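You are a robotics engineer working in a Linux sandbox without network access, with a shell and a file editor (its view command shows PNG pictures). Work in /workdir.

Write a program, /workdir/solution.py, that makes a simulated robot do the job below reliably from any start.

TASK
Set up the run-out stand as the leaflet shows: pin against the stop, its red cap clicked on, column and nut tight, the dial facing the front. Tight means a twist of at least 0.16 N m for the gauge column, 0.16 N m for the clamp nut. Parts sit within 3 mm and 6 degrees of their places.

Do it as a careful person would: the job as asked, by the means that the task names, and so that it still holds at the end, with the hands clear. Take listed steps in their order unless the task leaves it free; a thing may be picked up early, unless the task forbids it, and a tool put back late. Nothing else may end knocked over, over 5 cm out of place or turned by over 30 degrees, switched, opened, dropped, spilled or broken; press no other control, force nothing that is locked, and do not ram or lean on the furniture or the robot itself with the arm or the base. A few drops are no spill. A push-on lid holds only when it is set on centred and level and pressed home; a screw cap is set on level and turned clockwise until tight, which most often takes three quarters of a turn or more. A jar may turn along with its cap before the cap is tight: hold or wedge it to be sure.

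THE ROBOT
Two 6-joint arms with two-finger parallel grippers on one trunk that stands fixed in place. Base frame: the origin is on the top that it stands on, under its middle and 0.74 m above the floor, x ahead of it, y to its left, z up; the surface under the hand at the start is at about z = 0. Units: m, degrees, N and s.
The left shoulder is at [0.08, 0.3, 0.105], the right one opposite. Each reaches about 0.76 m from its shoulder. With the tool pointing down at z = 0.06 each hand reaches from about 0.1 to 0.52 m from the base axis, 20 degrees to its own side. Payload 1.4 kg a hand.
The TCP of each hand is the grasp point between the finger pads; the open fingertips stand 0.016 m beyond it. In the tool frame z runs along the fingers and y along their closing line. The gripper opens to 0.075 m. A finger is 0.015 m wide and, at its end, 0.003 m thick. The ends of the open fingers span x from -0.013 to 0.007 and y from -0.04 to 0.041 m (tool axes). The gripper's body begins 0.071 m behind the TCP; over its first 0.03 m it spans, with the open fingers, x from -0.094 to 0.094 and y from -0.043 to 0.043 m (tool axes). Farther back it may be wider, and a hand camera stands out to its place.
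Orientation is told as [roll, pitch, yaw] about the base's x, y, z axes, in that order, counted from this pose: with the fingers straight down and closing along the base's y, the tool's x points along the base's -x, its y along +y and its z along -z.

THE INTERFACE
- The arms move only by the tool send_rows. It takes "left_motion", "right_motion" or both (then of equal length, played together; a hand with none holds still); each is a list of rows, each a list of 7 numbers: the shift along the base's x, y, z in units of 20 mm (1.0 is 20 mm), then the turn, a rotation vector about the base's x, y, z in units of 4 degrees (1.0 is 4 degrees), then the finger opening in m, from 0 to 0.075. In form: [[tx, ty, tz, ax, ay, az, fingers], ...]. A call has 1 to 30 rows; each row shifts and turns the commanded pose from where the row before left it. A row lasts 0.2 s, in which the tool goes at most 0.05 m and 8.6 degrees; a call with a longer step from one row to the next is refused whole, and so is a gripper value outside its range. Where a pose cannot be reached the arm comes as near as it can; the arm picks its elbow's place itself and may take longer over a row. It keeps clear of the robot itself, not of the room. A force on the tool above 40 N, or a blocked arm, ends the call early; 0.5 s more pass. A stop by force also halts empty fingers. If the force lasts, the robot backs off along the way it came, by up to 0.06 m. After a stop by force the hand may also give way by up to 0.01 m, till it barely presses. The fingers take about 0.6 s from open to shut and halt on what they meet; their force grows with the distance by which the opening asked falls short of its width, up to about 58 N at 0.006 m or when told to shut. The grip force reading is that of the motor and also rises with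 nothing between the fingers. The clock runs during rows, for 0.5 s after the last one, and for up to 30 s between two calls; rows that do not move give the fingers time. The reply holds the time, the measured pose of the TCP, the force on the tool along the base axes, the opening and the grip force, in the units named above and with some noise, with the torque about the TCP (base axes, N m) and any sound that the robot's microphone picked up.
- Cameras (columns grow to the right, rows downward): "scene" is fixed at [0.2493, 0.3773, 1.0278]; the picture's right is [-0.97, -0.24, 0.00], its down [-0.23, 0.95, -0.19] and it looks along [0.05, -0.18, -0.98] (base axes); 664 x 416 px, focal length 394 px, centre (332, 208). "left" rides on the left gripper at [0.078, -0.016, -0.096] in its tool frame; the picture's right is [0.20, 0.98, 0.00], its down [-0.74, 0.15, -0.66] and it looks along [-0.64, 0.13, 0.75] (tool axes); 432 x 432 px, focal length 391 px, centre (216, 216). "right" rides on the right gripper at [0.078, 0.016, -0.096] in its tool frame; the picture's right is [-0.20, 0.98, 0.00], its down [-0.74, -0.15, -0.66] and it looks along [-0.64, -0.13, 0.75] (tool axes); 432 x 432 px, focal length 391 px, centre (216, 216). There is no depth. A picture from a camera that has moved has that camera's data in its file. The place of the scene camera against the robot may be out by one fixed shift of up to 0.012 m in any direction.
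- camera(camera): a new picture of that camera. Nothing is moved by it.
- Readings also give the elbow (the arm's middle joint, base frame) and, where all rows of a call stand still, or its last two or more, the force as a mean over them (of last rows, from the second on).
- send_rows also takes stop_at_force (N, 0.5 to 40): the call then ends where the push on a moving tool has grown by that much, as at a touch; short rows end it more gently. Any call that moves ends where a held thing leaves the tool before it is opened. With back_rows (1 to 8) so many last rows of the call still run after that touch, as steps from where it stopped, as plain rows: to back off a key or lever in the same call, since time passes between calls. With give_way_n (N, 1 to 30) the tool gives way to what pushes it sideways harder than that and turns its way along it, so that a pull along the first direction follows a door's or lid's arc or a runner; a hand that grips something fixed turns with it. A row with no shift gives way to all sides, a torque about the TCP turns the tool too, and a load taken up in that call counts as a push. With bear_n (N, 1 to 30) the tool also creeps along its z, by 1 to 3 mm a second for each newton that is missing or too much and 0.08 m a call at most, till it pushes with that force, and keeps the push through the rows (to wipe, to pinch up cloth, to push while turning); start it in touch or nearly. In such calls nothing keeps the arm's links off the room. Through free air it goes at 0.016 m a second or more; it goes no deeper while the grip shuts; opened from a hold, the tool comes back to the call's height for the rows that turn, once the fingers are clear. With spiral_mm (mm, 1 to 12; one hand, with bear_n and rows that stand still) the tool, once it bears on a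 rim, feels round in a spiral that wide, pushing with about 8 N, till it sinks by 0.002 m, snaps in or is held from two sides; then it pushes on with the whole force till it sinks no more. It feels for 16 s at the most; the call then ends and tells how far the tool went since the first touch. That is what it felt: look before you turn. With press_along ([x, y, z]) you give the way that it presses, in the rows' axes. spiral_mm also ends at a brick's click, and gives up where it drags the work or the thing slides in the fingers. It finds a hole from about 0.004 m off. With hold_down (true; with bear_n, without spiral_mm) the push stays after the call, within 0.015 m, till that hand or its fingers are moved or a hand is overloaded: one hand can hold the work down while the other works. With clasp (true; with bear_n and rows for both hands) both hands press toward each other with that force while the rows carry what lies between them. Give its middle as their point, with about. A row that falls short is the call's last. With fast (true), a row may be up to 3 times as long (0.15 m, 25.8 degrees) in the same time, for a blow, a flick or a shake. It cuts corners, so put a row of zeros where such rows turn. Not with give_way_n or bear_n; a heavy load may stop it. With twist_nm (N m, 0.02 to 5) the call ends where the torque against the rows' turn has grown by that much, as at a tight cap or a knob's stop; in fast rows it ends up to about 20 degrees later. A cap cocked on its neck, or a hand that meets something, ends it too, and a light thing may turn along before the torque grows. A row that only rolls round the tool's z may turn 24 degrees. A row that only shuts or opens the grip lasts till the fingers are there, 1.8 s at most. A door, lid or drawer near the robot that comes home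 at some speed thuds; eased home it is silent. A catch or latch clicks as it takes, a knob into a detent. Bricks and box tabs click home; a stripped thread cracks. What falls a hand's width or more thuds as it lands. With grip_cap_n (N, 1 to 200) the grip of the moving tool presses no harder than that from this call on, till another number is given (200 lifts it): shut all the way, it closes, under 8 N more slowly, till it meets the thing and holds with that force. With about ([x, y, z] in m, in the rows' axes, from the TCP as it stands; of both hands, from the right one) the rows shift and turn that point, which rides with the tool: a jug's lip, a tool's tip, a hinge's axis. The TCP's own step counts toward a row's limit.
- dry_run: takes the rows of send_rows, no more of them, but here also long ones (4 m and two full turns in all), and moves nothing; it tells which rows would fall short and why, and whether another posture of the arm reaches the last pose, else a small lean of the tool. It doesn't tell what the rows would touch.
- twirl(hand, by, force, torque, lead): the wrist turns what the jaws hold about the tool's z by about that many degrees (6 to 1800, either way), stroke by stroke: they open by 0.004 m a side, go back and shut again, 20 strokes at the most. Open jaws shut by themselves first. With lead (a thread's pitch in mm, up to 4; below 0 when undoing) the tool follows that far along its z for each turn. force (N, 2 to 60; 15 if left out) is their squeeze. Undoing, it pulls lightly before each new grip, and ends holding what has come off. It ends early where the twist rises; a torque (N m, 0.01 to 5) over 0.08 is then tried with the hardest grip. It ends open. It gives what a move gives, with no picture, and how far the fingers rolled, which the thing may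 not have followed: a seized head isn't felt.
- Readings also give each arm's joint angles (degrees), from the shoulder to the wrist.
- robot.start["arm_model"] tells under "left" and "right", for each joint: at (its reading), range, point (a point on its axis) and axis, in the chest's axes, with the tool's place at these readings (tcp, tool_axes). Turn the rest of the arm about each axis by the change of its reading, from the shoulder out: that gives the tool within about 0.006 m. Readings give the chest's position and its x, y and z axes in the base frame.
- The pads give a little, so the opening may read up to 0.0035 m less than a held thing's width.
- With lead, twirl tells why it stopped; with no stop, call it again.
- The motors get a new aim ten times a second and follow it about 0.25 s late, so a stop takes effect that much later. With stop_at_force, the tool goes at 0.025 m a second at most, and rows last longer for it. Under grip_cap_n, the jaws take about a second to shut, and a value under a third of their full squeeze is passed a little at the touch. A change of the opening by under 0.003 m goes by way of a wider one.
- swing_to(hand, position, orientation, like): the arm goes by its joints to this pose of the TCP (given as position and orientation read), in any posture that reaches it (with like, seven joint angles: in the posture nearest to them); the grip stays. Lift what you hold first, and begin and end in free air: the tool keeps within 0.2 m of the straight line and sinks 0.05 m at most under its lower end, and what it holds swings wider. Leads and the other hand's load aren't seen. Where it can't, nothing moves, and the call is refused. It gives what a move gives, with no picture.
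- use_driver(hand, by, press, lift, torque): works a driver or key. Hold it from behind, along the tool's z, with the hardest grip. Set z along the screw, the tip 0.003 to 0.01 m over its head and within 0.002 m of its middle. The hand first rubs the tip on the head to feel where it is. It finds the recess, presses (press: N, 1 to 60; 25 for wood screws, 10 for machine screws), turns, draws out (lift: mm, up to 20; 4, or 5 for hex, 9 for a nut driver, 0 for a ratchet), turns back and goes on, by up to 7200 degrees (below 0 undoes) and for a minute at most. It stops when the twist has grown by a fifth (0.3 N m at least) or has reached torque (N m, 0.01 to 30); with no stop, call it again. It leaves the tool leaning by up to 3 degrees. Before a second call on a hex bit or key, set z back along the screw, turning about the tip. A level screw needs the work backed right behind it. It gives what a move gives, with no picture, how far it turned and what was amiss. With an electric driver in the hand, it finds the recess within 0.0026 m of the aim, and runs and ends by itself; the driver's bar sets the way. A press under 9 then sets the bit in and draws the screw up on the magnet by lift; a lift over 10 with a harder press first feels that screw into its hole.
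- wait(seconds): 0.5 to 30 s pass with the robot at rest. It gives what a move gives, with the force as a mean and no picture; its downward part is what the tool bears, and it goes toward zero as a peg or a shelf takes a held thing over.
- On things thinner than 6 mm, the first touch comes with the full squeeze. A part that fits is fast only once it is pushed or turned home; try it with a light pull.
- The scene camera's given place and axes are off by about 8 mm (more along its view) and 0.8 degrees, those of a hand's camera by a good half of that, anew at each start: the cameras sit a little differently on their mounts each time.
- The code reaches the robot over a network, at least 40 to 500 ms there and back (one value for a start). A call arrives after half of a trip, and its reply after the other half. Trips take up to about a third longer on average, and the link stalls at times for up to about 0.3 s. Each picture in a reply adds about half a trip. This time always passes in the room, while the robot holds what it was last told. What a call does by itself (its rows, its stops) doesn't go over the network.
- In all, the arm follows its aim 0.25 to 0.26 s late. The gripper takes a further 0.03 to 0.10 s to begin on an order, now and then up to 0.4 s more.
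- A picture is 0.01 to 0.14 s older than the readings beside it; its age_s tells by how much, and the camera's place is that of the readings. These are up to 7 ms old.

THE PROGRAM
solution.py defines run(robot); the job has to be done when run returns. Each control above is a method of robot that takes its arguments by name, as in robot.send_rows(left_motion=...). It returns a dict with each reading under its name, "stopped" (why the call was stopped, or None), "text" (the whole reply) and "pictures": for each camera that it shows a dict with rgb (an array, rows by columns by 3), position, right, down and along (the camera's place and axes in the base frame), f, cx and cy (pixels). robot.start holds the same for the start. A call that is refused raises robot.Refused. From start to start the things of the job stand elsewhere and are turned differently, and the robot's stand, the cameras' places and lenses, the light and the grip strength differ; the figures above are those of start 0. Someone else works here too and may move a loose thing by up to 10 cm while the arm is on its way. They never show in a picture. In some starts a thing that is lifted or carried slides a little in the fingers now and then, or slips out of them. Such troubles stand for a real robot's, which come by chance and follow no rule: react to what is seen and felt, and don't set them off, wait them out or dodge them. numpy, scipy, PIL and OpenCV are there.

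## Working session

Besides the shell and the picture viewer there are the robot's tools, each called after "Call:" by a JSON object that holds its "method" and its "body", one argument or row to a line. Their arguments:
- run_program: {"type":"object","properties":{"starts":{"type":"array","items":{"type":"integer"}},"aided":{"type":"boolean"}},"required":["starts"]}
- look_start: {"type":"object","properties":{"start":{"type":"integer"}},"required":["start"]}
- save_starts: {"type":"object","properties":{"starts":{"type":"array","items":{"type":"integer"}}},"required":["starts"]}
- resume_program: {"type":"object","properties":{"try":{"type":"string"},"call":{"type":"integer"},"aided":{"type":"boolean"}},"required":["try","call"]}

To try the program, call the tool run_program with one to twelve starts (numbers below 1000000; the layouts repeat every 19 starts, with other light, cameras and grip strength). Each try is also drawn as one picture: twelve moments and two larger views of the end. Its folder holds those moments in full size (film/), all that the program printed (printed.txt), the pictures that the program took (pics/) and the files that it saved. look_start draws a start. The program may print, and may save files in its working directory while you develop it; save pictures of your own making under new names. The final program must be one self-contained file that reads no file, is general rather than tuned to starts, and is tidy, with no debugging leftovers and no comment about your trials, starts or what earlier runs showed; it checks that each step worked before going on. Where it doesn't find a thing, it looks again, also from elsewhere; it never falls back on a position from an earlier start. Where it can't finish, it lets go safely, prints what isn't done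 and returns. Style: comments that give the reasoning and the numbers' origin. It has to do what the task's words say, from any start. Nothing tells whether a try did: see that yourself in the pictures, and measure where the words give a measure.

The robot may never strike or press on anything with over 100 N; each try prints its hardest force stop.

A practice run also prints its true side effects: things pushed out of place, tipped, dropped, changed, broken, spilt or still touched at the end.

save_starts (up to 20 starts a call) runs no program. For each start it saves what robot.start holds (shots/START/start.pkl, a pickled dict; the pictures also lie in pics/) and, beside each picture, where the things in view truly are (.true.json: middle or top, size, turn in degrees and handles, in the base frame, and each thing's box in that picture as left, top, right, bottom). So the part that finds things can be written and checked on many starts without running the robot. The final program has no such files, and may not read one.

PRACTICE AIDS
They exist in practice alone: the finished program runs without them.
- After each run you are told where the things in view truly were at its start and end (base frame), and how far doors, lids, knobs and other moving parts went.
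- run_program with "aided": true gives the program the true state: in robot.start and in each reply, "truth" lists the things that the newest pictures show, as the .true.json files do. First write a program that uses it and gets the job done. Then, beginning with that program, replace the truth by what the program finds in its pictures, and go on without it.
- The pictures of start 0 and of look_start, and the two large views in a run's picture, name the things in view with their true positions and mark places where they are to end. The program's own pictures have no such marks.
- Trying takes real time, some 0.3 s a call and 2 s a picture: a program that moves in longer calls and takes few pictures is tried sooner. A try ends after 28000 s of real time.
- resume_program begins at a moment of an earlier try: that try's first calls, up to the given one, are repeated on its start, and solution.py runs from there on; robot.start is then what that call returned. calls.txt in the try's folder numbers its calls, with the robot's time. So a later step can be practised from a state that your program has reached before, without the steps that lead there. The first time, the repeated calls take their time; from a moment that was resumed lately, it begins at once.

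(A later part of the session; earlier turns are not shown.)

```bash
cd /workdir; sed -n 479,733p runs/029_start7/log.txt | grep -v "slide\|stroke\|tempered" | sed 's/  */ /g; s/\[ /[/g; s/ \]/]/g' | cut -c1-170
```

```text
[1595] STEP 9 clamp nut t=1229
[1595] plan clamp nut direct 5.2
[1600] pick clamp nut [-1.7 0. 19.7] [180. 20. 180.] [-60. -2. 107. 56. 0. 0.]
[1601] sight clamp nut score 0.86 len 114 [-1.28 -1.28 0.19 -0.31 -0.01 -0.07] 177
[1606] gripped 0.0307 52.5 [0.03 0.77 0.69 0.02 -0.16 0.36]
[1608] hold score 0.81 len 82 [-0.31 0.21 -0.76 -0.14 -0.79 0.03] tilt 1.3 z 24.8 [(1, 24)] 178
[1617] hold score 0.79 len 82 [-0.33 0.18 -0.71 -0.24 -0.77 0.06] tilt 0.4 z 136.0 [(1, 137)] 179
[1617] plate score 0.80 len 476 [-1.23 -0.99 0.15 0.02 0.25 0.38] 180
[1617] miss [-0.78 1.03 -8.36 0.23 -0. 0.55]
[1627] hold score 0.78 len 81 [-0.31 0.21 -0.76 -0.24 -0.71 0.07] tilt 0.5 z 127.0 [(1, 128)] 181
[1628] plate score 0.77 len 491 [-0.74 -0.3 0.12 0.04 0.24 0.23] 182
[1628] miss [0.14 -1.71 0.55 0.33 0.14 -0.01]
[1635] hold score 0.78 len 81 [-0.3 0.22 -0.76 -0.2 -0.71 0.06] tilt 0.2 z 127.3 [(1, 128)] 183
[1635] plate score 0.78 len 497 [0.05 -0.46 -0.27 -0.07 0.15 0.08] 184
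[1635] miss [-0.25 0.94 -0.31 0.11 0.19 0.09]
[1645] insert clamp nut 0 short 5.9 False
[1853] KEYS {'stopped in row 7 (left hand)': 'the torque grew by the amount asked; the commanded pose is now the measured one'}
[1853] STOP stopped in row 7 (left hand): the torque grew by the amount asked; the commanded pose is now the measured one [-2.1 1.4 0.] 0.0301
[1869] KEYS {'stopped in row 7 (left hand)': 'the torque grew by the amount asked; the commanded pose is now the measured one'}
[1869] STOP stopped in row 7 (left hand): the torque grew by the amount asked; the commanded pose is now the measured one [-1.1 0.8 0.3] 0.0303
[1972] KEYS {'stopped in row 3 (left hand)': 'the torque grew by the amount asked; the commanded pose is now the measured one'}
[1972] STOP stopped in row 3 (left hand): the torque grew by the amount asked; the commanded pose is now the measured one [-1. 1.7 -0.3] 0.031
[1987] KEYS {'stopped in row 3 (left hand)': 'the torque grew by the amount asked; the commanded pose is now the measured one'}
[1987] STOP stopped in row 3 (left hand): the torque grew by the amount asked; the commanded pose is now the measured one [-1.4 1.3 -1.] 0.0308
[2005] plate score 0.68 len 190 [-1.29 0.18 -0.09 0.57 -0.06 -0.06] 185
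[2005] seat clamp nut score 0.79 len 98 off 0.8 [-0.08 -0.05 -0.59 -1.03 0.34 -0.01] 186
[2005] STEP 10 dial gauge t=1552
[2008] plate score 0.75 len 698 [-0.72 0. -0.31 0.33 0. 0.14] 187
[2008] seat gauge arm score 0.82 len 177 off 9.7 [-4.6 0.85 1.06 -1.33 -1.4 -7.48] 188
[2013] plate score 0.78 len 857 [0.54 -0.02 -0.86 0.1 0.5 0.06] 189
[2013] seat gauge arm score 0.83 len 214 off 8.0 [-3.93 -0.04 1.93 -2.55 -0.6 -6.29] 190
[2013] located gauge arm 2 [-4.57 0.18 1.42 -1.7 -0.87 -7.21] TRUE [-4.3 -0.2 -0.6]/-7/2 [-76.0, 160.0]
[2013] plan dial gauge direct 1.6
[2017] pick dial gauge [0. -2. 72.5] [180. 50. -90.] [14. 40. 48. 71. 45. 60.]
[2018] sight holder score 0.72 len 62 [-0.07 0.05 -0.44 0.09 -0.02 -0.04] 191
[2018] sight dial gauge score 0.73 len 168 [-0.37 -0.93 -0.05 -0.2 0.11 0.21] 192
[2024] gripped 0.0551 52.0 [-0.5 -0.54 2.19 0.03 0.1 -0.07]
[2028] hold score 0.55 len 174 [0.27 0.04 -0.33 1.76 0.47 -2.5] tilt 4.4 z 104.6 [(3, 104)] 193
[2044] hold score 0.76 len 178 [0.48 -0.04 -0.06 2.08 -4.02 -1.79] tilt 3.3 z 169.7 [(6, 170)] 194
[2044] plate score 0.75 len 167 [0.81 -0.04 -0.55 0.1 -0.06 -0.11] 195
[2044] miss [-0.91 1.48 -6.13 2.77 1.64 0.4]
[2050] hold score 0.69 len 178 [0.53 -0.04 0.04 2.12 -2.48 -2.06] tilt 2.0 z 162.4 [(2, 163)] 196
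[2051] plate score 0.75 len 176 [-0.15 0.18 -0. 0.22 0.13 0.06] 197
[2051] miss [3. -2.02 1.71 -1.48 -1.37 -0.29]
[2057] hold score 0.69 len 173 [0.56 -0.05 0.14 2.24 -1.91 -2.08] tilt 0.4 z 163.9 [(4, 165)] 198
[2057] plate score 0.74 len 177 [-0.4 -0.24 -0.4 0.05 0.05 0.08] 199
[2057] miss [0.22 -0.37 -0.13 -0.17 -0.18 0.09]
[2084] hold score 0.73 len 174 [0.5 -0.03 -0.06 2.25 -3.33 -1.79] tilt 1.8 z 153.8 [(5, 157)] 200
[2084] insert dial gauge 0 short 34.1 False
[2091] hold score 0.74 len 179 [0.49 -0.04 -0.06 2.29 -3.61 -1.68] tilt 2.3 z 168.9 [(5, 170)] 201
[2091] plate score 0.74 len 172 [0.09 -0.11 -0.86 0.1 0.08 -0.41] 202
[2091] miss [-3.34 3.03 -5.5 1.63 1.71 0.41]
[2096] hold score 0.70 len 175 [0.56 -0.06 0.01 2.44 -2.26 -1.99] tilt 1.5 z 163.6 [(3, 164)] 203
[2096] plate score 0.74 len 183 [-0.09 -0.24 -0.77 0.18 0.07 -0.17] 204
[2096] miss [1.13 -1.61 -0.1 -1.13 -0.85 -0.17]
[2103] hold score 0.72 len 172 [0.53 -0.04 0.01 2.26 -2.53 -1.92] tilt 0.8 z 163.0 [(4, 164)] 205
[2103] plate score 0.76 len 179 [-1.43 -0.29 -0.48 0.15 0.09 0.] 206
[2103] miss [0.51 0.18 0.72 0.56 0.45 -0.06]
[2135] insert dial gauge 1 short -2.1 False
[2135] centre 0.00 ahead 7.8 [6.44 4.7 0. -0.03 0.27 -0.11]
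[2138] centre 0.25 ahead 5.8 [3.85 3.12 0.79 0.72 -1.07 0.49]
[2142] centre 0.50 ahead 5.3 [3.25 3.22 0.59 0.69 -1.01 0.51]
[2145] centre 0.75 ahead 5.2 [3.15 3.22 0.59 0.69 -1.01 0.51]
[2148] centre 1.00 ahead 5.3 [3.47 3.12 0.48 0.68 -0.79 0.49]
[2152] centre 1.25 ahead 4.7 [3.06 2.71 0.38 0.68 -0.79 0.39]
[2156] centre 1.50 ahead 4.5 [2.97 2.4 0.38 0.76 -0.74 0.39]
[2160] centre 1.75 ahead 4.2 [2.67 2.2 0.18 0.8 -0.8 0.27]
[2163] centre 2.00 ahead 4.4 [2.86 2.51 0.28 0.64 -0.73 0.42]
[2167] centre 2.25 ahead 4.3 [2.76 2.41 0.38 0.64 -0.73 0.42]
[2171] centre 2.50 ahead 3.9 [2.26 2.41 0.38 0.59 -0.84 0.39]
[2174] centre 2.75 ahead 3.5 [2.15 1.9 0.48 0.59 -0.84 0.29]
[2178] centre 3.00 ahead 3.1 [1.86 1.7 0.48 0.55 -0.78 0.22]
[2181] centre 3.25 ahead 2.9 [1.66 1.59 0.48 0.64 -0.73 0.22]
[2185] centre 3.50 ahead 2.7 [1.46 1.8 0.47 0.45 -0.6 0.4]
[2189] centre 3.75 ahead 2.0 [1.07 1.29 0.47 0.47 -0.43 0.25]
[2192] centre 4.00 ahead 2.0 [0.97 1.61 0.26 0.28 -0.3 0.23]
[2196] centre 4.25 ahead 1.7 [1.09 1.2 0.24 0.35 -0.02 0.21]
[2199] centre 4.50 ahead 1.4 [0.89 1.1 0.14 0.31 0.03 0.14]
[2202] centre 4.75 ahead 1.1 [0.57 0.8 0.25 0.21 -0.18 0.08]
[2206] centre 5.00 ahead 0.8 [0.47 0.49 0.55 0.21 -0.18 -0.02]
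[2209] centre 5.25 ahead 0.5 [0.07 0.6 0.45 0.09 -0.18 0.01]
[2212] centre 5.50 ahead -0.0 [-0.24 0.1 0.16 -0.08 -0.28 -0.1]
[2226] plate score 0.76 len 715 [-0.49 0.41 -0.14 0.3 -0.06 -0.04] 207
[2226] seat dial gauge score 0.80 len 203 off 3.6 [-3.03 0.22 0.23 3.85 -0.41 0.36] 208
[2231] plate score 0.78 len 746 [0.86 -0.64 -1.47 -0.2 0.02 -0.07] 209
[2231] seat dial gauge score 0.76 len 160 off 4.7 [-0.08 0.41 1.56 3.47 -0.57 0.78] 210
[2231] located dial gauge 2 [-2.78 1. -0.23 3.64 -0.36 0.63] TRUE [-3.4 -1.9 -0.8]/1/4 [-76.0, 160.0]
[2231] STEP 10 dial gauge the dial gauge does not sit right t=1708
[2236] plate score 0.76 len 725 [-0.4 0.35 -0.44 0.36 -0.21 0.01] 211
[2236] seat vee block score 0.93 len 123 off 0.4 [0.03 -0.05 -0.29 -0.86 0.26 -0.2] 212
[2237] plate score 0.76 len 725 [-0.4 0.35 -0.44 0.36 -0.21 0.01] 213
[2237] seat vee block score 0.72 len 177 off 0.3 [0.11 0.16 0.15 -0.09 -0.52 -0.52] 214
[2237] plate score 0.76 len 725 [-0.4 0.35 -0.44 0.36 -0.21 0.01] 215
[2237] seat end stop score 0.82 len 60 off 1.3 [1.06 0.26 -0.91 -0. -0.29 1.18] 216
[2238] plate score 0.76 len 725 [-0.4 0.35 -0.44 0.36 -0.21 0.01] 217
[2238] seat test pin score 0.88 len 85 off 0.7 [-0.09 0.05 -0.5 -0.3 0.44 -0.] 218
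[2244] doubtful [4]
[2249] plate score 0.71 len 559 [1.4 0.51 -0.33 0. -0.17 -0.24] 219
[2249] seat red cap score 0.81 len 93 off 2.7 [0.2 -0.1 2.68 0.55 0.42 0.] 220
[2254] plate score 0.70 len 871 [0.51 -0.13 -0.83 0.01 -0.11 0.05] 221
[2255] seat red cap score 0.82 len 99 off 2.6 [0.42 -0.02 3.25 -0.11 0. -0.02] 222
[2255] located red cap 2 [0.45 0.2 2.84 0.28 0.24 -0.02] TRUE [2.7 -0.7 -0.1]/-90/90 [-76.0, 160.0]
[2258] push home 2.8 [-10. -5.8 2.7] [180. -60. 30.]
[2281] pushed [-10.9 2.8 11.1]
[2293] plate score 0.68 len 558 [0.15 -0.27 -0.57 -0.04 -0.13 0.19] 223
[2294] seat red cap score 0.81 len 64 off 1.8 [0.35 -0.03 -1.57 0.31 -0.7 0.01] 224
[2299] plate score 0.73 len 865 [-0.04 -0.45 -0.67 -0.04 0.04 0.24] 225
[2299] seat red cap score 0.80 len 99 off 0.3 [0.09 -0.03 -0.46 -0.06 0.4 -0.02] 226
[2299] located red cap 2 [0.58 0.4 -1.31 0.16 -0.1 -0.04] TRUE [-1.8 -0.3 -0.1]/-90/90 [-76.0, 160.0]
[2305] plate score 0.70 len 653 [-0.91 0.84 -0.1 0.48 -0.11 0.12] 227
[2305] seat gauge arm score 0.75 len 120 off 7.8 [-4.11 0.5 0.08 -0.43 -0.37 -6.46] 228
[2309] plate score 0.77 len 809 [0.32 -0.26 -0.95 -0.17 0.1 -0.07] 229
[2309] seat gauge arm score 0.83 len 181 off 4.2 [-2.92 -0.2 0.36 -0.39 0.34 -4.96] 230
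[2309] located gauge arm 2 [-3.92 0.23 -0.16 -0.24 0.09 -5.96] TRUE [-4.3 -0.2 -0.6]/-6/2 [-76.0, 160.0]
[2309] plan dial gauge direct 0.5
[2311] watch holder scene 0.10
[2311] STEP 10 dial gauge the holder is not where it was t=1783
[2322] rank holder 2 10 [0.39] [519.7 196.3 1.4] [-0. 0.2 21.7]
[2341] rank holder 5 11 [0.33] [521.5 193.5 2.1] [0.1 -0.2 24.1]
[2345] rank holder 5 11 [0.66, 0.63, 0.49, 0.35] [513.2 201.7 12.3] [-1.9 7.9 15.1]
[2346] found holder [516. 203. 35.] TRUE [([0.51, 0.205, 0.036], -164.0, 8)] 231
[2346] sight holder score 0.72 len 128 [0.56 0.99 0.92 -0.23 -0.04 -0.07] 232
[2346] sight holder score 0.72 len 202 [-0.6 -1.02 1.02 -0.04 -0.03 -0.22] 233
[2346] truly [([0.51, 0.205, 0.036], -164.0, 8)]
[2347] rank holder 5 0 [] []
[2360] plate score 0.73 len 656 [-0.58 0.96 -0.05 0.39 0.06 -0.12] 234
[2360] seat gauge arm score 0.71 len 118 off 0.7 [-0.48 0.36 0.11 1.14 0.97 -0.09] 235
[2365] plate score 0.78 len 804 [0.43 -0.34 -0.94 -0.13 -0.07 -0.08] 236
[2365] seat gauge arm score 0.82 len 172 off 0.2 [0.13 -0.15 -0.12 -0.43 -0.03 0.58] 237
[2365] located gauge arm 2 [-0.28 0.15 -0.15 0.52 0.45 -0.09] TRUE [-4.3 -0.2 -0.6]/-6/2 [-76.0, 160.0]
[2365] plan dial gauge direct 0.5
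[2370] pick dial gauge [0. -2. 72.5] [-180. 30. -90.] [-17. -11. 92. 74. 21. 35.]
[2371] sight dial gauge score 0.77 len 188 [-2.27 0.05 -0.08 1.44 -3.06 -0.53] 238
[2373] sight dial gauge score 0.84 len 191 [-1.05 0.27 0.22 0.02 0.15 -0.08] 239
[2382] gripped 0.0555 52.0 [-0.55 -0.5 0.39 0.03 0.13 0.08]
[2382] centre 0.00 ahead 6.3 [4.74 8.59 0. -6.31 -0.06 -0.23]
[2386] centre 0.25 ahead 1.5 [0.43 1.38 0.68 0.24 -0.52 0.02]
[2390] centre 0.50 ahead 0.7 [0.25 0.76 0.85 0.25 0.01 0.27]
[2394] centre 0.75 ahead 0.3 [-0.05 0.66 0.44 0.21 0.09 0.32]
[2399] centre 1.00 ahead 0.5 [0.05 0.77 0.34 0.21 0.08 0.32]
[2403] centre 1.25 ahead 0.0 [-0.25 0.36 0.34 0.21 0.08 0.22]
[2419] plate score 0.77 len 715 [-0.22 0.33 -0.42 0.31 -0.24 -0.05] 240
[2419] seat dial gauge score 0.86 len 204 off 3.8 [-4.29 0.02 -0.27 -0.14 1.04 0.36] 241
[2424] plate score 0.78 len 755 [0.37 -0.6 -1.1 -0.26 0.17 0.01] 242
[2424] seat dial gauge score 0.83 len 163 off 2.0 [-2.71 -1.27 0.2 -0.81 0.13 1.05] 243
[2424] located dial gauge 2 [-4.22 -0.59 -0.24 -0.5 0.87 0.75] TRUE [-3.7 -0.5 0.2]/1/1 [-76.0, 160.0]
[2424] STEP 10 dial gauge the dial gauge does not sit right t=1895
[2430] plate score 0.76 len 714 [-0.47 0.29 -0.27 0.34 -0.16 0.06] 244
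[2430] seat vee block score 0.88 len 135 off 0.3 [0.19 0.11 -0.06 -0.18 0.12 -0.21] 245
[2431] plate score 0.76 len 714 [-0.47 0.29 -0.27 0.34 -0.16 0.06] 246
[2431] seat vee block score 0.73 len 176 off 0.3 [0.11 0.18 0.29 0.18 -0.62 -0.35] 247
[2431] plate score 0.76 len 714 [-0.47 0.29 -0.27 0.34 -0.16 0.06] 248
[2431] seat end stop score 0.85 len 61 off 2.8 [0.96 0.32 -0.42 0.25 -3.56 1.19] 249
[2432] plate score 0.76 len 714 [-0.47 0.29 -0.27 0.34 -0.16 0.06] 250
[2432] seat test pin score 0.86 len 85 off 1.6 [0.19 0.08 -0.9 -1.06 1.13 -0.] 251
[2439] plate score 0.77 len 833 [0.16 -0.42 -0.88 -0.19 0.15 0.05] 252
[2439] seat end stop score 0.88 len 37 off 7.2 [0.2 0.68 -7.23 0.63 2.31 -5.17] 253
[2439] doubtful [2, 4]
[2441] plate score 0.77 len 833 [0.21 -0.37 -0.92 -0.17 0.13 0.04] 254
[2441] seat end stop score 0.90 len 37 off 7.1 [0.23 0.91 -7.04 0.86 2.35 -5.09] 255
[2445] plate score 0.68 len 580 [-0.56 -0.12 -0.26 0.12 0.13 0.05] 256
[2445] seat end stop score 0.93 len 92 off 2.9 [0.84 -0.02 0.04 1.4 -3.55 0.6] 257
[2451] plate score 0.67 len 263 [0.14 0.32 0.44 0.58 -0.11 0.56] 258
[2451] seat end stop score 0.83 len 79 off 2.2 [-0.21 -0.33 0.37 -0.09 -2.28 -0.45] 259
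[2451] located end stop 3 [1.07 0.72 -3.66 0.22 -3.21 -0.9] TRUE [-0.3 -1.5 0.3]/-90/4 [-76.0, 160.0]
[2451] STEP 2 end stop the end stop does not sit right t=1928
[2456] plate score 0.79 len 655 [-0.04 0.3 -0.34 0.3 -0.03 -0.17] 260
[2456] seat vee block score 0.88 len 134 off 0.3 [-0.02 0.13 0.05 -0. 0.51 0.06] 261
[2456] plate score 0.79 len 655 [-0.04 0.3 -0.34 0.3 -0.03 -0.17] 262
[2456] seat vee block score 0.73 len 176 off 0.3 [0.01 0.23 0.28 0.26 -0.39 -0.21] 263
[2456] doubtful []
[2457] plan end stop direct inf
[2458] STEP 2 end stop no grip on the end stop is within reach t=1936
```

```bash
cd /workdir; for r in runs/029_start{1,2,7,8,9,10,11,12,14,17} runs/025_start{0,3,6,18}; do echo $r; awk '/STEP 10/{f=1} f' $r/log.txt | awk '/centre/{if(!c){first=$0}; c++; last=$0; next} {if(c){split(first,a," "); n=split(last,b," "); sub(/.*centre/,"",first); sub(/.*centre/,"",last); print "   centre", substr(first,6,11), "->", substr(last,1,17); c=0}} /located (gauge arm|dial)/{sub(/^\[[ 0-9]*\] */,""); print "   " $0} /insert dial|pick dial/{sub(/^\[[ 0-9]*\] */,""); print "   " $0}' | sed 's/  */ /g; s/\[ /[/g; s/ \]/]/g; s/\[-*[0-9.]*, -*[0-9.]*\]$//' | cut -c1-120; done
```

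```text
runs/029_start1
 located gauge arm 2 [-1.59 0.15 1.49 -1.45 0.06 -2.79] TRUE [-1.8 -0. -0.5]/-3/2 
 pick dial gauge [0. -2. 72.5] [180. 40. -90.] [20. 40. 43. 66. 32. 41.]
 insert dial gauge 0 short -2.1 False
 centre ahead 2.5 -> 2.25 ahead 0.1 [
 located dial gauge 2 [-1.06 -0.43 -1.12 -1.06 0.26 0.34] TRUE [-0.4 -0.3 0.3]/0/1 
 located gauge arm 2 [-0.47 -0.15 -0.19 -0.59 0.25 -0.55] TRUE [-0.4 -0.1 -0.5]/-1/2 
 pick dial gauge [0. -2. 72.5] [-180. 30. -90.] [-0. -30. 101. 82. 20. 34.]
 centre ahead 1.5 -> 2.75 ahead 0.2 [
 located dial gauge 2 [-0.08 -0.06 -1.25 -0.39 -1.81 0.29] TRUE [-1.8 -0.2 0.3]/0/1 
 located gauge arm 2 [-0.24 0.03 0.49 0.05 -0.91 -0.76] TRUE [-0.4 -0.1 -0.5]/-1/2 
 pick dial gauge [0. -2. 72.5] [-180. 30. -90.] [3. -28. 100. 84. 24. 36.]
 centre ahead 2.0 -> 1.50 ahead -0.2 
 located dial gauge 2 [0.26 0.04 -1.29 -0.36 -2.2 0.34] TRUE [-1. 0.5 0.3]/0/1 
 located gauge arm 2 [-0.44 0.13 -0.18 -0.17 0.46 -0.49] TRUE [-0.4 -0.1 -0.5]/-1/2 
 pick dial gauge [0. -2. 72.5] [-180. 30. -90.] [4. -29. 100. 84. 24. 36.]
 centre ahead 1.2 -> 0.25 ahead -0.3 
 located dial gauge 2 [0.14 -0.01 -1.03 0.07 -0.43 0.45] TRUE [-0.4 -0.3 0.3]/0/1 
runs/029_start2
 located gauge arm 2 [-0.3 0.31 1.2 -1.37 0.02 -0.1] TRUE [-0. -1.1 -0.6]/0/2 
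 pick dial gauge [0. -2. 72.5] [180. 40. -90.] [11. 40. 44. 60. 20. 30.]
 insert dial gauge 0 short -0.2 False
 centre ahead 1.9 -> 1.00 ahead -0.6 
 located dial gauge 2 [0.86 -0.79 0.2 1.1 -0.38 -1.24] TRUE [0.3 -1.8 0.2]/-1/2 
 located gauge arm 2 [-0.06 -0.1 0.02 0.01 0.07 -0.19] TRUE [-0. -1.1 -0.6]/0/2 
 pick dial gauge [0. -2. 72.5] [-180. 30. -90.] [-28. -27. 102. 74. -2. -2.]
 centre ahead 0.1 -> 0.00 ahead 0.1 [
 located dial gauge 2 [-0.63 0.59 -0.55 1.65 1.06 -1.28] TRUE [0.3 -1.8 0.2]/-1/2 
runs/029_start7
 located gauge arm 2 [-4.57 0.18 1.42 -1.7 -0.87 -7.21] TRUE [-4.3 -0.2 -0.6]/-7/2 
 pick dial gauge [0. -2. 72.5] [180. 50. -90.] [14. 40. 48. 71. 45. 60.]
 insert dial gauge 0 short 34.1 False
 insert dial gauge 1 short -2.1 False
 centre ahead 7.8 -> 5.50 ahead -0.0 
 located dial gauge 2 [-2.78 1. -0.23 3.64 -0.36 0.63] TRUE [-3.4 -1.9 -0.8]/1/4 
 located gauge arm 2 [-3.92 0.23 -0.16 -0.24 0.09 -5.96] TRUE [-4.3 -0.2 -0.6]/-6/2 
 located gauge arm 2 [-0.28 0.15 -0.15 0.52 0.45 -0.09] TRUE [-4.3 -0.2 -0.6]/-6/2 
 pick dial gauge [0. -2. 72.5] [-180. 30. -90.] [-17. -11. 92. 74. 21. 35.]
 centre ahead 6.3 -> 1.25 ahead 0.0 [
 located dial gauge 2 [-4.22 -0.59 -0.24 -0.5 0.87 0.75] TRUE [-3.7 -0.5 0.2]/1/1 
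runs/029_start8
 located gauge arm 2 [-2.68 0.19 1.28 -1.59 -0.56 -4.46] TRUE [-2.2 0.4 -0.5]/-4/2 
 pick dial gauge [0. 0. 75.] [180. 40. -0.] [-0. 33. 57. 55. -19. -24.]
 insert dial gauge 0 short -1.1 False
 centre ahead 7.0 -> 3.00 ahead -0.0 
 located dial gauge 2 [-0.37 0.08 -0.59 -0.28 -0.47 -0.17] TRUE [-0.2 0.5 0.3]/-1/1 
runs/029_start9
 located gauge arm 2 [-2.01 0.26 1.12 -1.13 -0.4 -3.02] TRUE [-2.5 0.3 -0.6]/-4/2 
 pick dial gauge [0. -2. 72.5] [180. 40. -90.] [12. 31. 59. 61. 27. 38.]
 insert dial gauge 0 short -2.1 False
 centre ahead 4.3 -> 4.00 ahead 0.1 [
 located dial gauge 2 [-1.11 -0.38 -0.58 -0.37 0.06 0.71] TRUE [-1.7 0.3 0.2]/0/0 
runs/029_start10
 located gauge arm 2 [-1.28 0.39 1.04 -1.05 -0.5 -1.67] TRUE [-0.8 -0.7 -0.5]/-2/2 
 pick dial gauge [0. -2. 72.5] [-180. 30. -90.] [68. 12. 81. 61. 10. 24.]
 insert dial gauge 0 short -1.3 False
 centre ahead 3.4 -> 1.50 ahead -0.0 
 located dial gauge 2 [-1.19 0.08 -0.09 1.85 -1.11 1.11] TRUE [-1.8 -1.4 0.3]/1/3 
 located gauge arm 2 [-0.97 -0.02 0.05 -0.15 -0.48 -1.46] TRUE [-0.8 -0.7 -0.5]/-2/2 
 pick dial gauge [0. -2. 72.5] [-180. 30. -90.] [19. -14. 94. 69. -3. -4.]
 centre ahead 3.4 -> 0.50 ahead -0.2 
 located dial gauge 2 [0.13 -0.52 -0.12 -0.45 -0.55 0.81] TRUE [-0.5 -0.8 0.3]/1/0 
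runs/029_start11
 located gauge arm 2 [-3.99 0.32 1.32 -1.84 -0.59 -6.37] TRUE [-3.3 -0.3 -0.5]/-6/2 
 pick dial gauge [0. -2. 72.5] [180. 40. -90.] [23. 41. 40. 77. 34. 58.]
 insert dial gauge 0 short -1.2 False
 centre ahead 7.6 -> 0.75 ahead 0.1 [
 located dial gauge 2 [0.69 -0.44 -0.93 -0.94 -0.33 -0.29] TRUE [0.6 -0.1 0.3]/-1/0 
runs/029_start12
 located gauge arm 2 [-2.14 0.41 1.06 -1.26 -0.2 -3.81] TRUE [-1.6 0. -0.6]/-4/2 
 pick dial gauge [0. -2. 72.5] [-180. 30. -90.] [2. 21. 69. 57. -0. -1.]
 insert dial gauge 0 short -2.6 False
 centre ahead 5.3 -> 4.50 ahead -0.1 
 located dial gauge 2 [-1.59 -0.31 -0.77 -0.41 0.72 -0.87] TRUE [-0.1 -0.4 0.2]/-1/1 
runs/029_start14
 located gauge arm 2 [-3.35 0.12 1.45 -1.31 -0.61 -5.05] TRUE [-3.6 0.7 -0.5]/-5/2 
 pick dial gauge [0. -2. 72.5] [-180. 20. -90.] [79. 20. 68. 73. 6. 26.]
 insert dial gauge 0 short -4.1 False
 centre ahead 6.3 -> 0.50 ahead -0.1 
 located dial gauge 2 [0.52 0.01 -0.65 1.68 -1.04 -0.05] TRUE [-0.9 -0.7 0.3]/0/3 
 located gauge arm 2 [-0.17 0.08 -0.08 -0.65 0.67 0.32] TRUE [-0. 0.7 -0.5]/0/2 
 pick dial gauge [0. -2. 72.5] [-180. 30. -90.] [1. -14. 93. 80. -27. -52.]
 centre ahead 0.2 -> 0.00 ahead 0.2 [
 located dial gauge 2 [0.37 0.08 -0.65 1.9 -0.44 -0.05] TRUE [0.5 -1. 0.3]/0/3 
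 located gauge arm 2 [0.1 -0.04 -0.07 -0.27 0.05 0.25] TRUE [-0. 0.7 -0.5]/0/2 
 pick dial gauge [0. -2. 72.5] [-180. 30. -90.] [-0. -14. 93. 80. -28. -53.]
 centre ahead 0.5 -> 0.50 ahead 0.1 [
 located dial gauge 2 [0.37 -0.4 -0.7 -0.3 0.49 -0.71] TRUE [0.7 0.4 0.3]/0/1 
runs/029_start17
 located gauge arm 2 [-3.79 0.32 1.24 -1.63 0.17 -5.95] TRUE [-4.5 0.2 -0.5]/-6/2 
 pick dial gauge [0. -2. 72.5] [180. 40. -90.] [3. 40. 46. 60. 13. 18.]
 insert dial gauge 0 short -0.9 False
 centre ahead 7.9 -> 1.25 ahead -0.6 
 located dial gauge 2 [0.61 -0.35 -0.42 0.81 -0.66 0.17] TRUE [-0.3 -1. 0.3]/0/2 
runs/025_start0
 located gauge arm 2 [-3.19 0.51 1.22 -1.48 -0.43 -5.42] TRUE [-4.1 -0.5 -0.6]/-6/2 
 pick dial gauge [0. -2. 72.5] [180. 40. -90.] [19. 29. 62. 53. 14. 11.]
 insert dial gauge 0 short -0.8 False
 centre ahead 7.0 -> 4.00 ahead 0.1 [
 located dial gauge 2 [-2.64 -0.78 -0.09 0.59 0.73 -0.53] TRUE [-2.5 -0.8 0.2]/0/2 
 located gauge arm 2 [-1.59 0.01 0.03 -0.04 0.48 -2.21] TRUE [-1.9 -0.8 -0.6]/-2/2 
 pick dial gauge [0. -2. 72.5] [-180. 30. -90.] [-28. -24. 100. 75. -4. -12.]
 centre ahead 2.8 -> 3.00 ahead 0.0 [
 located dial gauge 2 [-1.44 -1.14 -0.29 -0.83 0.29 -0.05] TRUE [-1.5 -0.4 0.2]/0/1 
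runs/025_start3
 located gauge arm 2 [-3.27 0.33 1.19 -0.88 -0.25 -5.01] TRUE [-3.2 -0.2 -0.6]/-6/2 
 pick dial gauge [0. -2. 72.5] [-180. 30. -90.] [-3. 24. 65. 63. 9. 17.]
 insert dial gauge 0 short -1.5 False
 centre ahead 7.4 -> 2.25 ahead -2.1 
 located dial gauge 2 [2.07 -1.41 -0.33 -1.12 -0.79 0.16] TRUE [1.3 0.4 0.2]/-1/0 
runs/025_start6
 located gauge arm 2 [-0.73 0.31 1.22 -1.35 -0.16 -1.38] TRUE [0. -0.8 -0.5]/-1/2 
 pick dial gauge [0. -2. 72.5] [180. 40. -90.] [11. 35. 51. 66. 31. 44.]
 insert dial gauge 0 short -1.0 False
 centre ahead 1.0 -> 1.75 ahead -0.1 
 located dial gauge 2 [-1.46 -0.7 -0.26 -0.26 0.25 1.49] TRUE [-1.4 -0.2 0.3]/2/0 
runs/025_start18
 located gauge arm 2 [0.5 0.22 1.17 -1.61 -0.08 0.89] TRUE [0.6 -0.2 -0.5]/0/2 
 pick dial gauge [0. -2. 72.5] [180. 50. -90.] [14. 43. 43. 58. 41. 40.]
 insert dial gauge 0 short -1.6 False
 centre ahead -0.3 -> 0.25 ahead -0.2 
 located dial gauge 2 [0.86 -0.28 -0.18 0.05 -0.55 0.13] TRUE [0.2 -0.3 0.3]/0/1 
```

View /workdir/runs/029_start7/film.png

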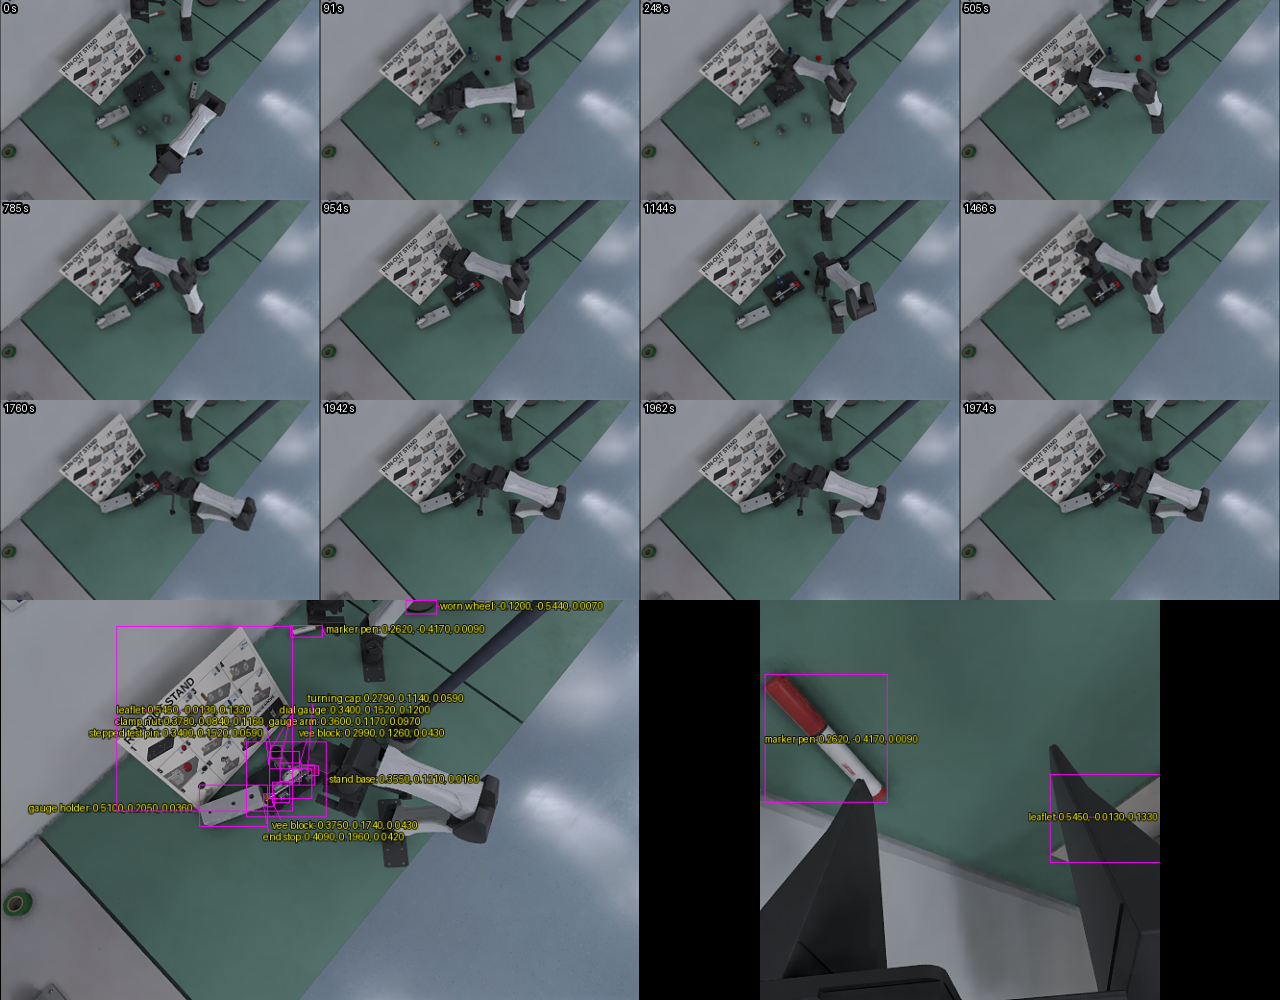

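```bash
cd /workdir; ls runs/029_start7 | grep -E "19[1-6]" ; cat dev/mont.py | head -20; sed -n '/^\[2024\]/,/^\[2044\]/p' runs/029_start7/log.txt | cut -c1-200; sed -n 1,414p src/e_hand.py | sed -n 1,220p
```

```text
d191_holder.jpg
d192_dial_gauge.jpg
d193_hold.jpg
d194_hold.jpg
d195_plate.jpg
d196_hold.jpg
import sys,cv2,numpy as np
def mont(files,out,cols=3,scale=1.0,rot=True,crop=None):
    ims=[]
    for f in files:
        im=cv2.imread(f) if isinstance(f,str) else f
        if rot: im=im[::-1,::-1]
        if crop: im=im[crop[1]:crop[3],crop[0]:crop[2]]
        im=cv2.resize(im,None,fx=scale,fy=scale,interpolation=cv2.INTER_CUBIC if scale>1 else cv2.INTER_AREA)
        if isinstance(f,str): cv2.putText(im,f.split('/')[-1][:-4],(3,12),0,0.45,(0,255,255),1)
        ims.append(im)
    h=max(i.shape[0] for i in ims);w=max(i.shape[1] for i in ims)
    rows=(len(ims)+cols-1)//cols
    M=np.zeros((rows*h,cols*w,3),np.uint8)
    for i,im in enumerate(ims): M[i//cols*h:i//cols*h+im.shape[0],i%cols*w:i%cols*w+im.shape[1]]=im
    cv2.imwrite(out,M)
if __name__=='__main__':
    mont(sys.argv[5:],sys.argv[1],int(sys.argv[2]),float(sys.argv[3]),sys.argv[4]=='r')
[2024]   gripped 0.0551 52.0 [-0.5  -0.54  2.19  0.03  0.1  -0.07]
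[2028]   hold score 0.55 len 174 [ 0.27  0.04 -0.33  1.76  0.47 -2.5 ]  tilt 4.4 z 104.6 [(3, 104)] 193
[2044]   hold score 0.76 len 178 [ 0.48 -0.04 -0.06  2.08 -4.02 -1.79]  tilt 3.3 z 169.7 [(6, 170)] 194


# ---------------------------------------------------------------- moving one hand

class Hand:
    """Takes true poses and postures, and turns them into rows for the motors."""
    STICK = DEG * np.array([0.05, 0.12, 0.2, 0.5, 0.5, 0.45])      # by how much friction makes each joint trail
    MOST_SAG = DEG * np.array([0.5, 0.8, 1, 1, 0.7, 0.7])          # a greater miss is not weight but an obstacle
    GIVE = 1 / np.array([220, 450, 400, 28, 20, 19])                # radians for each N m, from presses on the work
    DRAWN_IN = DEG * np.array([-25, 101, 99, 0, 0])                 # joints 2 to 6, with the hand well above the parts

    def __init__(self, robot, side):
        self.robot, self.side, self.arm = robot, side, Arm(robot.start, side)
        self.note(robot.start)
        self.aim, self.opening = self.read, OPEN        # the commanded pose is followed in the readings' terms
        self.sure = True                                # whether aim is exact; a stop leaves it a few mm off
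        self.sense, self.sag = np.zeros(6), np.zeros(6)     # the command leads by sense * STICK + sag
        self.width, self.snapped = None, False          # of what it holds; whether a snap was heard
        self.barred = []                                # postures that it has found no way to
        self.nominal = inv(self.read) @ camera_pose(robot.start['pictures'][side])
        self.survey = Survey(self.arm, self.nominal)

    def note(self, reply):
        self.reply, self.read = reply, read_pose(reply, self.side)
        self.q, self.gap = self.arm.solve(self.read), reply[self.side + '_finger_gap']
        self.force, self.moment = (np.array(reply[self.side + name]) for name in ('_contact_force', '_moment'))

    @property
    def tool(self):
        return self.survey.tool(self.q)

    def _row(self, step):
        return [*(step[:3] / 0.02).tolist(), *(step[3:] / (4 * DEG)).tolist(), self.opening]

    def send(self, aims, **options):
        """Rows through the commanded poses; gives the reason if they did not all run."""
        rows = []
        for step in map(difference, [self.aim, *aims], aims):
            count = int(max(np.linalg.norm(step[:3]) / 0.048, np.linalg.norm(step[3:]) / (8.4 * DEG))) + 1
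            rows += count * [self._row(step / count)]
        self.aim = aims[-1]
        for first in range(0, len(rows), 30):
            self.note(self.robot.send_rows(**{self.side + '_motion': rows[first:first + 30]}, **options))
            tap(self, aims[-1], len(rows), options)  #dbg
            self.snapped |= any(sound in str(self.reply.get('heard')) for sound in ('snap', 'click'))
            short = [key for key in self.reply if key.startswith(self.side + ' hand')]
            stopped = self.reply['stopped'] or ''.join(short)
            if stopped or 'bear_n' in options:      # the robot has dropped the other rows, or gone its own way
                self.aim, self.sure, self.sense = self.read, False, np.zeros(6)
                log('   STOP', stopped, self.force, self.gap)  #dbg
            if self.width and self.gap < self.width - 0.006:
                raise Dropped('the part has slipped out of the fingers')
            if stopped:
                return stopped

    def follow(self, postures, lead=0, **options):
        """Go through the given readings, each joint's command ahead of it by its friction."""
        commands = []
        for before, q in zip([self.q, *postures], postures):
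            self.sense = np.clip(self.sense + (q - before) / (0.2 * DEG), -1, 1)
            commands.append(q + self.sense * self.STICK + self.sag + lead)
        return self.send(self.arm.chain(np.array(commands))[0], **options)

    def must(self, postures, **options):
        stopped = self.follow(postures, **options)
        if stopped:
            raise Setback('the arm did not get through: ' + stopped)

    def press(self, T, point, force):
        """At a true pose, push with a point of the tool: each joint's command leads by what that force bends it.

        The wrist is ten times softer than the arm, so a command that merely lay beyond the work would push askew.
        """
        q = self.survey.motor_joints(T)
        _, axes, joints = self.arm.chain(self.survey.true_joints(q))
        if np.isnan(q).any():
            raise Setback('the way leads out of reach')
        self.must([q, q], lead=self.GIVE * (np.cross(axes, apply(T, point) - joints) @ force))

    def grip(self, opening, **options):
        self.opening = float(np.clip(opening, 0, OPEN))
        self.send([self.aim] * 2, **options)

    def resume(self):
        """In free air, make the commanded pose a known one again; rows only tell steps from it."""
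        if not self.sure:
            read = self.read
            try:
                self.note(self.robot.swing_to(hand=self.side, position=self.reply[self.side + '_position'],
                                              orientation=self.reply[self.side + '_orientation'],
                                              like=self.reply[self.side + '_joint angles']))
            except self.robot.Refused:
                log('   resume refused')  #dbg
                return
            self.aim, self.sure, self.sense = read, True, np.zeros(6)

    def paced(self, postures, speed):
        """Postures along straight lines in joint space that ease in and out; speed is in metres a row."""
        fine = np.concatenate([np.linspace(a, b, 40) for a, b in zip(postures, postures[1:])])
        poses = self.arm.chain(fine)[0]
        swing = np.linalg.norm(np.diff(poses[:, :3, :3], axis=0), axis=(1, 2)) / 2 ** 0.5
        way = np.r_[0, np.cumsum(np.maximum(np.linalg.norm(np.diff(poses[:, :3, 3], axis=0), axis=1), 0.27 * swing))]
        marks = [0.0]
        while marks[-1] < way[-1]:
            marks.append(marks[-1] + min(speed, 0.004 + 0.45 * min(1.6 * marks[-1], way[-1] - marks[-1])))
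        return np.stack([np.interp(marks[1:] or marks, way, joint) for joint in fine.T], 1)

    def draw_in(self):
        """Up and in toward the arm's own foot, without a swing to the side, where nothing has been seen yet."""
        first = self.arm.solve(shifted(self.read, 0.04 * Z - 0.07 * about(Z, self.q[0] / DEG)[:, 0]))
        first = np.clip(first, self.arm.limits[:, 0] + 3 * DEG, self.arm.limits[:, 1] - 3 * DEG)
        self.must(self.paced([self.q, first, np.r_[self.q[0], self.DRAWN_IN]], 0.03))

    def objection(self, postures):
        """What the robot, which keeps clear of itself, has against this way, if anything."""
        aims = self.arm.chain(np.array([q for q in postures if not np.isnan(q).any()]))[0]
        rows = [self._row(step) for step in map(difference, [self.aim, *aims], aims)]
        try:
            text = self.robot.dry_run(**{self.side + '_motion': rows})['text']
        except self.robot.Refused as refusal:
            return str(refusal)
        return text if 'short' in text else ''

    def line(self, T, step=0.008, start=None, **options):
        """Straight to a true pose, in rows of that length at the most."""
        start = self.tool if start is None else start
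        way = difference(start, T)
        count = int(max(np.linalg.norm(way[:3]), 0.2 * np.linalg.norm(way[3:])) / step) + 1
        postures = self.survey.motor_joints(np.array([moved(start, way * (i + 1) / count) for i in range(count)]))
        if np.isnan(postures).any():
            raise Setback('the way leads out of reach')
        self.must(postures, **options)

    def settle(self, T, point=(0, 0, 0), within=0.0007, tries=4):
        """Come to rest with a point of the tool as near as may be to where it is at T."""
        self.line(T)
        want, goal = self.survey.motor_joints(T), apply(T, point)
        for _ in range(tries):
            tool, axes, joints = self.arm.chain(self.survey.true_joints(self.q))
            miss, level = goal - apply(tool, point), np.linalg.norm(difference(tool, T)[3:]) < 0.5 * DEG
            if level and np.linalg.norm(miss) < within:
                break
            behind = want - self.q
            self.sag = np.clip(self.sag + 0.6 * behind * (self.sense * np.sign(behind) > 0.99), -self.MOST_SAG, self.MOST_SAG)
            if level:       # the wrist sticks most, so the three big joints make up the rest
                want = self.q + np.r_[np.linalg.solve(np.cross(axes[:3], goal - joints[:3]).T, miss), 0, 0, 0]
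                self.sense[3:] *= 0.5
            else:
                want = self.survey.motor_joints(T)
            self.must([want])

    def look(self):
        reply = self.robot.camera(camera=self.side)
        note_truth(reply)  #dbg
        picture = reply['pictures'][self.side]
        self.read = camera_pose(picture) @ inv(self.nominal)
        self.q = self.arm.solve(self.read)
        view = View(picture, self.q, self.gap)
        view.set_hand(self.survey.mount)
        return view

    def seat_camera(self, view):
        """Fit the fingers in a picture: that tells where the camera sits on the hand."""
        mount, covariance = self.survey.mount_prior
        to_tool = carried(inv(mount))
        covariance = to_tool @ covariance @ to_tool.T
        match = View(view.picture, view.q, view.gap).match(fingers(view.gap), inv(mount), covariance)
        if match and match.score > 0.45:
            to_camera = carried(inv(match.pose))
            covariance = np.linalg.inv(np.linalg.inv(covariance) + 0.1 * match.H)   # neighbouring points err alike
            self.survey.mount_prior = (inv(match.pose), to_camera @ covariance @ to_camera.T)
            self.survey.adjust(2)
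            return True
        return False


# ---------------------------------------------------------------- keeping clear

def robot_body(hands, resting):
    """The camera mast at the origin, the feet of both arms, and the arms that do not move."""
    body = Shape().lathe([(55, 0, 0), (55, 60, 0), (25, 120, 0), (25, 900, 0)])
    for hand in hands:
        body.fill(Shape().block((-38, -101, 0), (38, 101, 22)).lathe([(40, 0, 0), (40, 140, 0)]), frame(p=hand.arm.foot))
    for hand in resting:
        tool, _, joints = hand.arm.chain(hand.q)
        for a, b in zip(joints[1:4] / MM, joints[2:5] / MM):
            body.lathe([(50, -45, 0), (50, np.linalg.norm(b - a) + 45, 0)], a, unit(b - a))
        body.fill(Shape().block((-100, -65, -170), (100, 65, -50)).block((-65, -60, -50), (10, 60, 16)), tool)
    return body


def hand_balls(gap, mount):
    """Balls (centre, radius) in tool axes that fill the fingers, the gripper's body and the camera."""
    balls, half = [], gap / 2 / MM
    for z in (13, 7, 0, -8, -17, -27, -39, -52):
        back, front, inner, outer = (np.interp(-z, -FINGER[:, 0], column) for column in FINGER.T[1:])
        r = (outer - inner) / 2
        for x in np.linspace(back + r, front - r, 2 + int((front - back) / 25)):
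            balls += [(x, side * (half + inner + r), z, r) for side in (-1, 1)]
    roots = [(-84, 24, -62, 12), (-78, 14, -66, 14), (-54, 17, -66, 15), (-28, 17, -66, 15), (-4, 18, -66, 14)]
    balls += [(x, side * (half + y), z, r) for x, y, z, r in roots for side in (-1, 1)]
    balls += [(x, y, -80, 15) for x in (-81, -44, -7) for y in (-29, 0, 29)]        # the fingers' rails
    balls += [(-44, 0, -108, 36), (-44, 0, -150, 36), (-82, 0, -102, 18)]           # the motors
    camera = apply(mount, [0, 0, -0.013]) / MM                                      # a 26 mm cube on a stalk
    balls += [(*camera, 21)] + [(*(camera + s * ([-15, 0, -110] - camera)), 10) for s in (0.3, 0.55, 0.8)]
    return np.array(balls) * MM


def link_balls(axes, joints):
    """Centres and radii of balls along the forearm and round the wrist's motors, for a stack of postures."""
    centres = [(1 - s) * joints[:, 2] + s * joints[:, 3] for s in (0.3, 0.5, 0.75, 1)]
    return np.stack(centres + [joints[:, 4], joints[:, 4] - 0.062 * axes[:, 4]], 1), np.array([0.045] * 4 + [0.04, 0.044])


def shape_balls(shape, pose):
    """Points all over a shape's solids, as balls of no size."""
    points = []
    for corners in shape.corners:
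        corners = corners[::1 + len(corners) // 13]
        for a, b in itertools.combinations(corners, 2):
```

```bash
cd /workdir; r=runs/029_start7; python dev/mont.py tmp/m.png 3 1.0 r $r/d192_dial_gauge.jpg $r/d193_hold.jpg $r/d194_hold.jpg $r/d196_hold.jpg $r/d207_plate.jpg $r/d231_*.jpg; ls $r | head -30 | tr '\n' ' '; sed -n 2020,2050p $r/calls.txt | cut -c1-200 | head -5; grep -n "" $r/calls.txt | sed -n '880,884p' | cut -c1-250
```

```text
calls.txt d001_base_plate.jpg d002_base_plate.jpg d003_base_plate.jpg d004_leaflet.jpg d005_leaflet.jpg d006_leaflet.jpg d007_leaflet.jpg d008_holder.jpg d009_holder.jpg d010_end_stop.jpg d011_end_stop.jpg d012_end_stop.jpg d013_red_cap.jpg d014_red_cap.jpg d015_gauge_arm.jpg d016_gauge_arm.jpg d017_gauge_arm.jpg d018_vee_block.jpg d019_vee_block.jpg d020_vee_block.jpg d021_vee_block.jpg d022_vee_block.jpg d023_gauge_column.jpg d024_gauge_column.jpg d025_clamp_nut.jpg d026_clamp_nut.jpg d027_clamp_nut.jpg d028_test_pin.jpg d029_test_pin.jpg 880:880 1578.4 s send_rows
881:881 1579.9 s send_rows
882:882 1581.4 s send_rows
883:883 1584.3 s send_rows
884:884 1584.6 s camera
```

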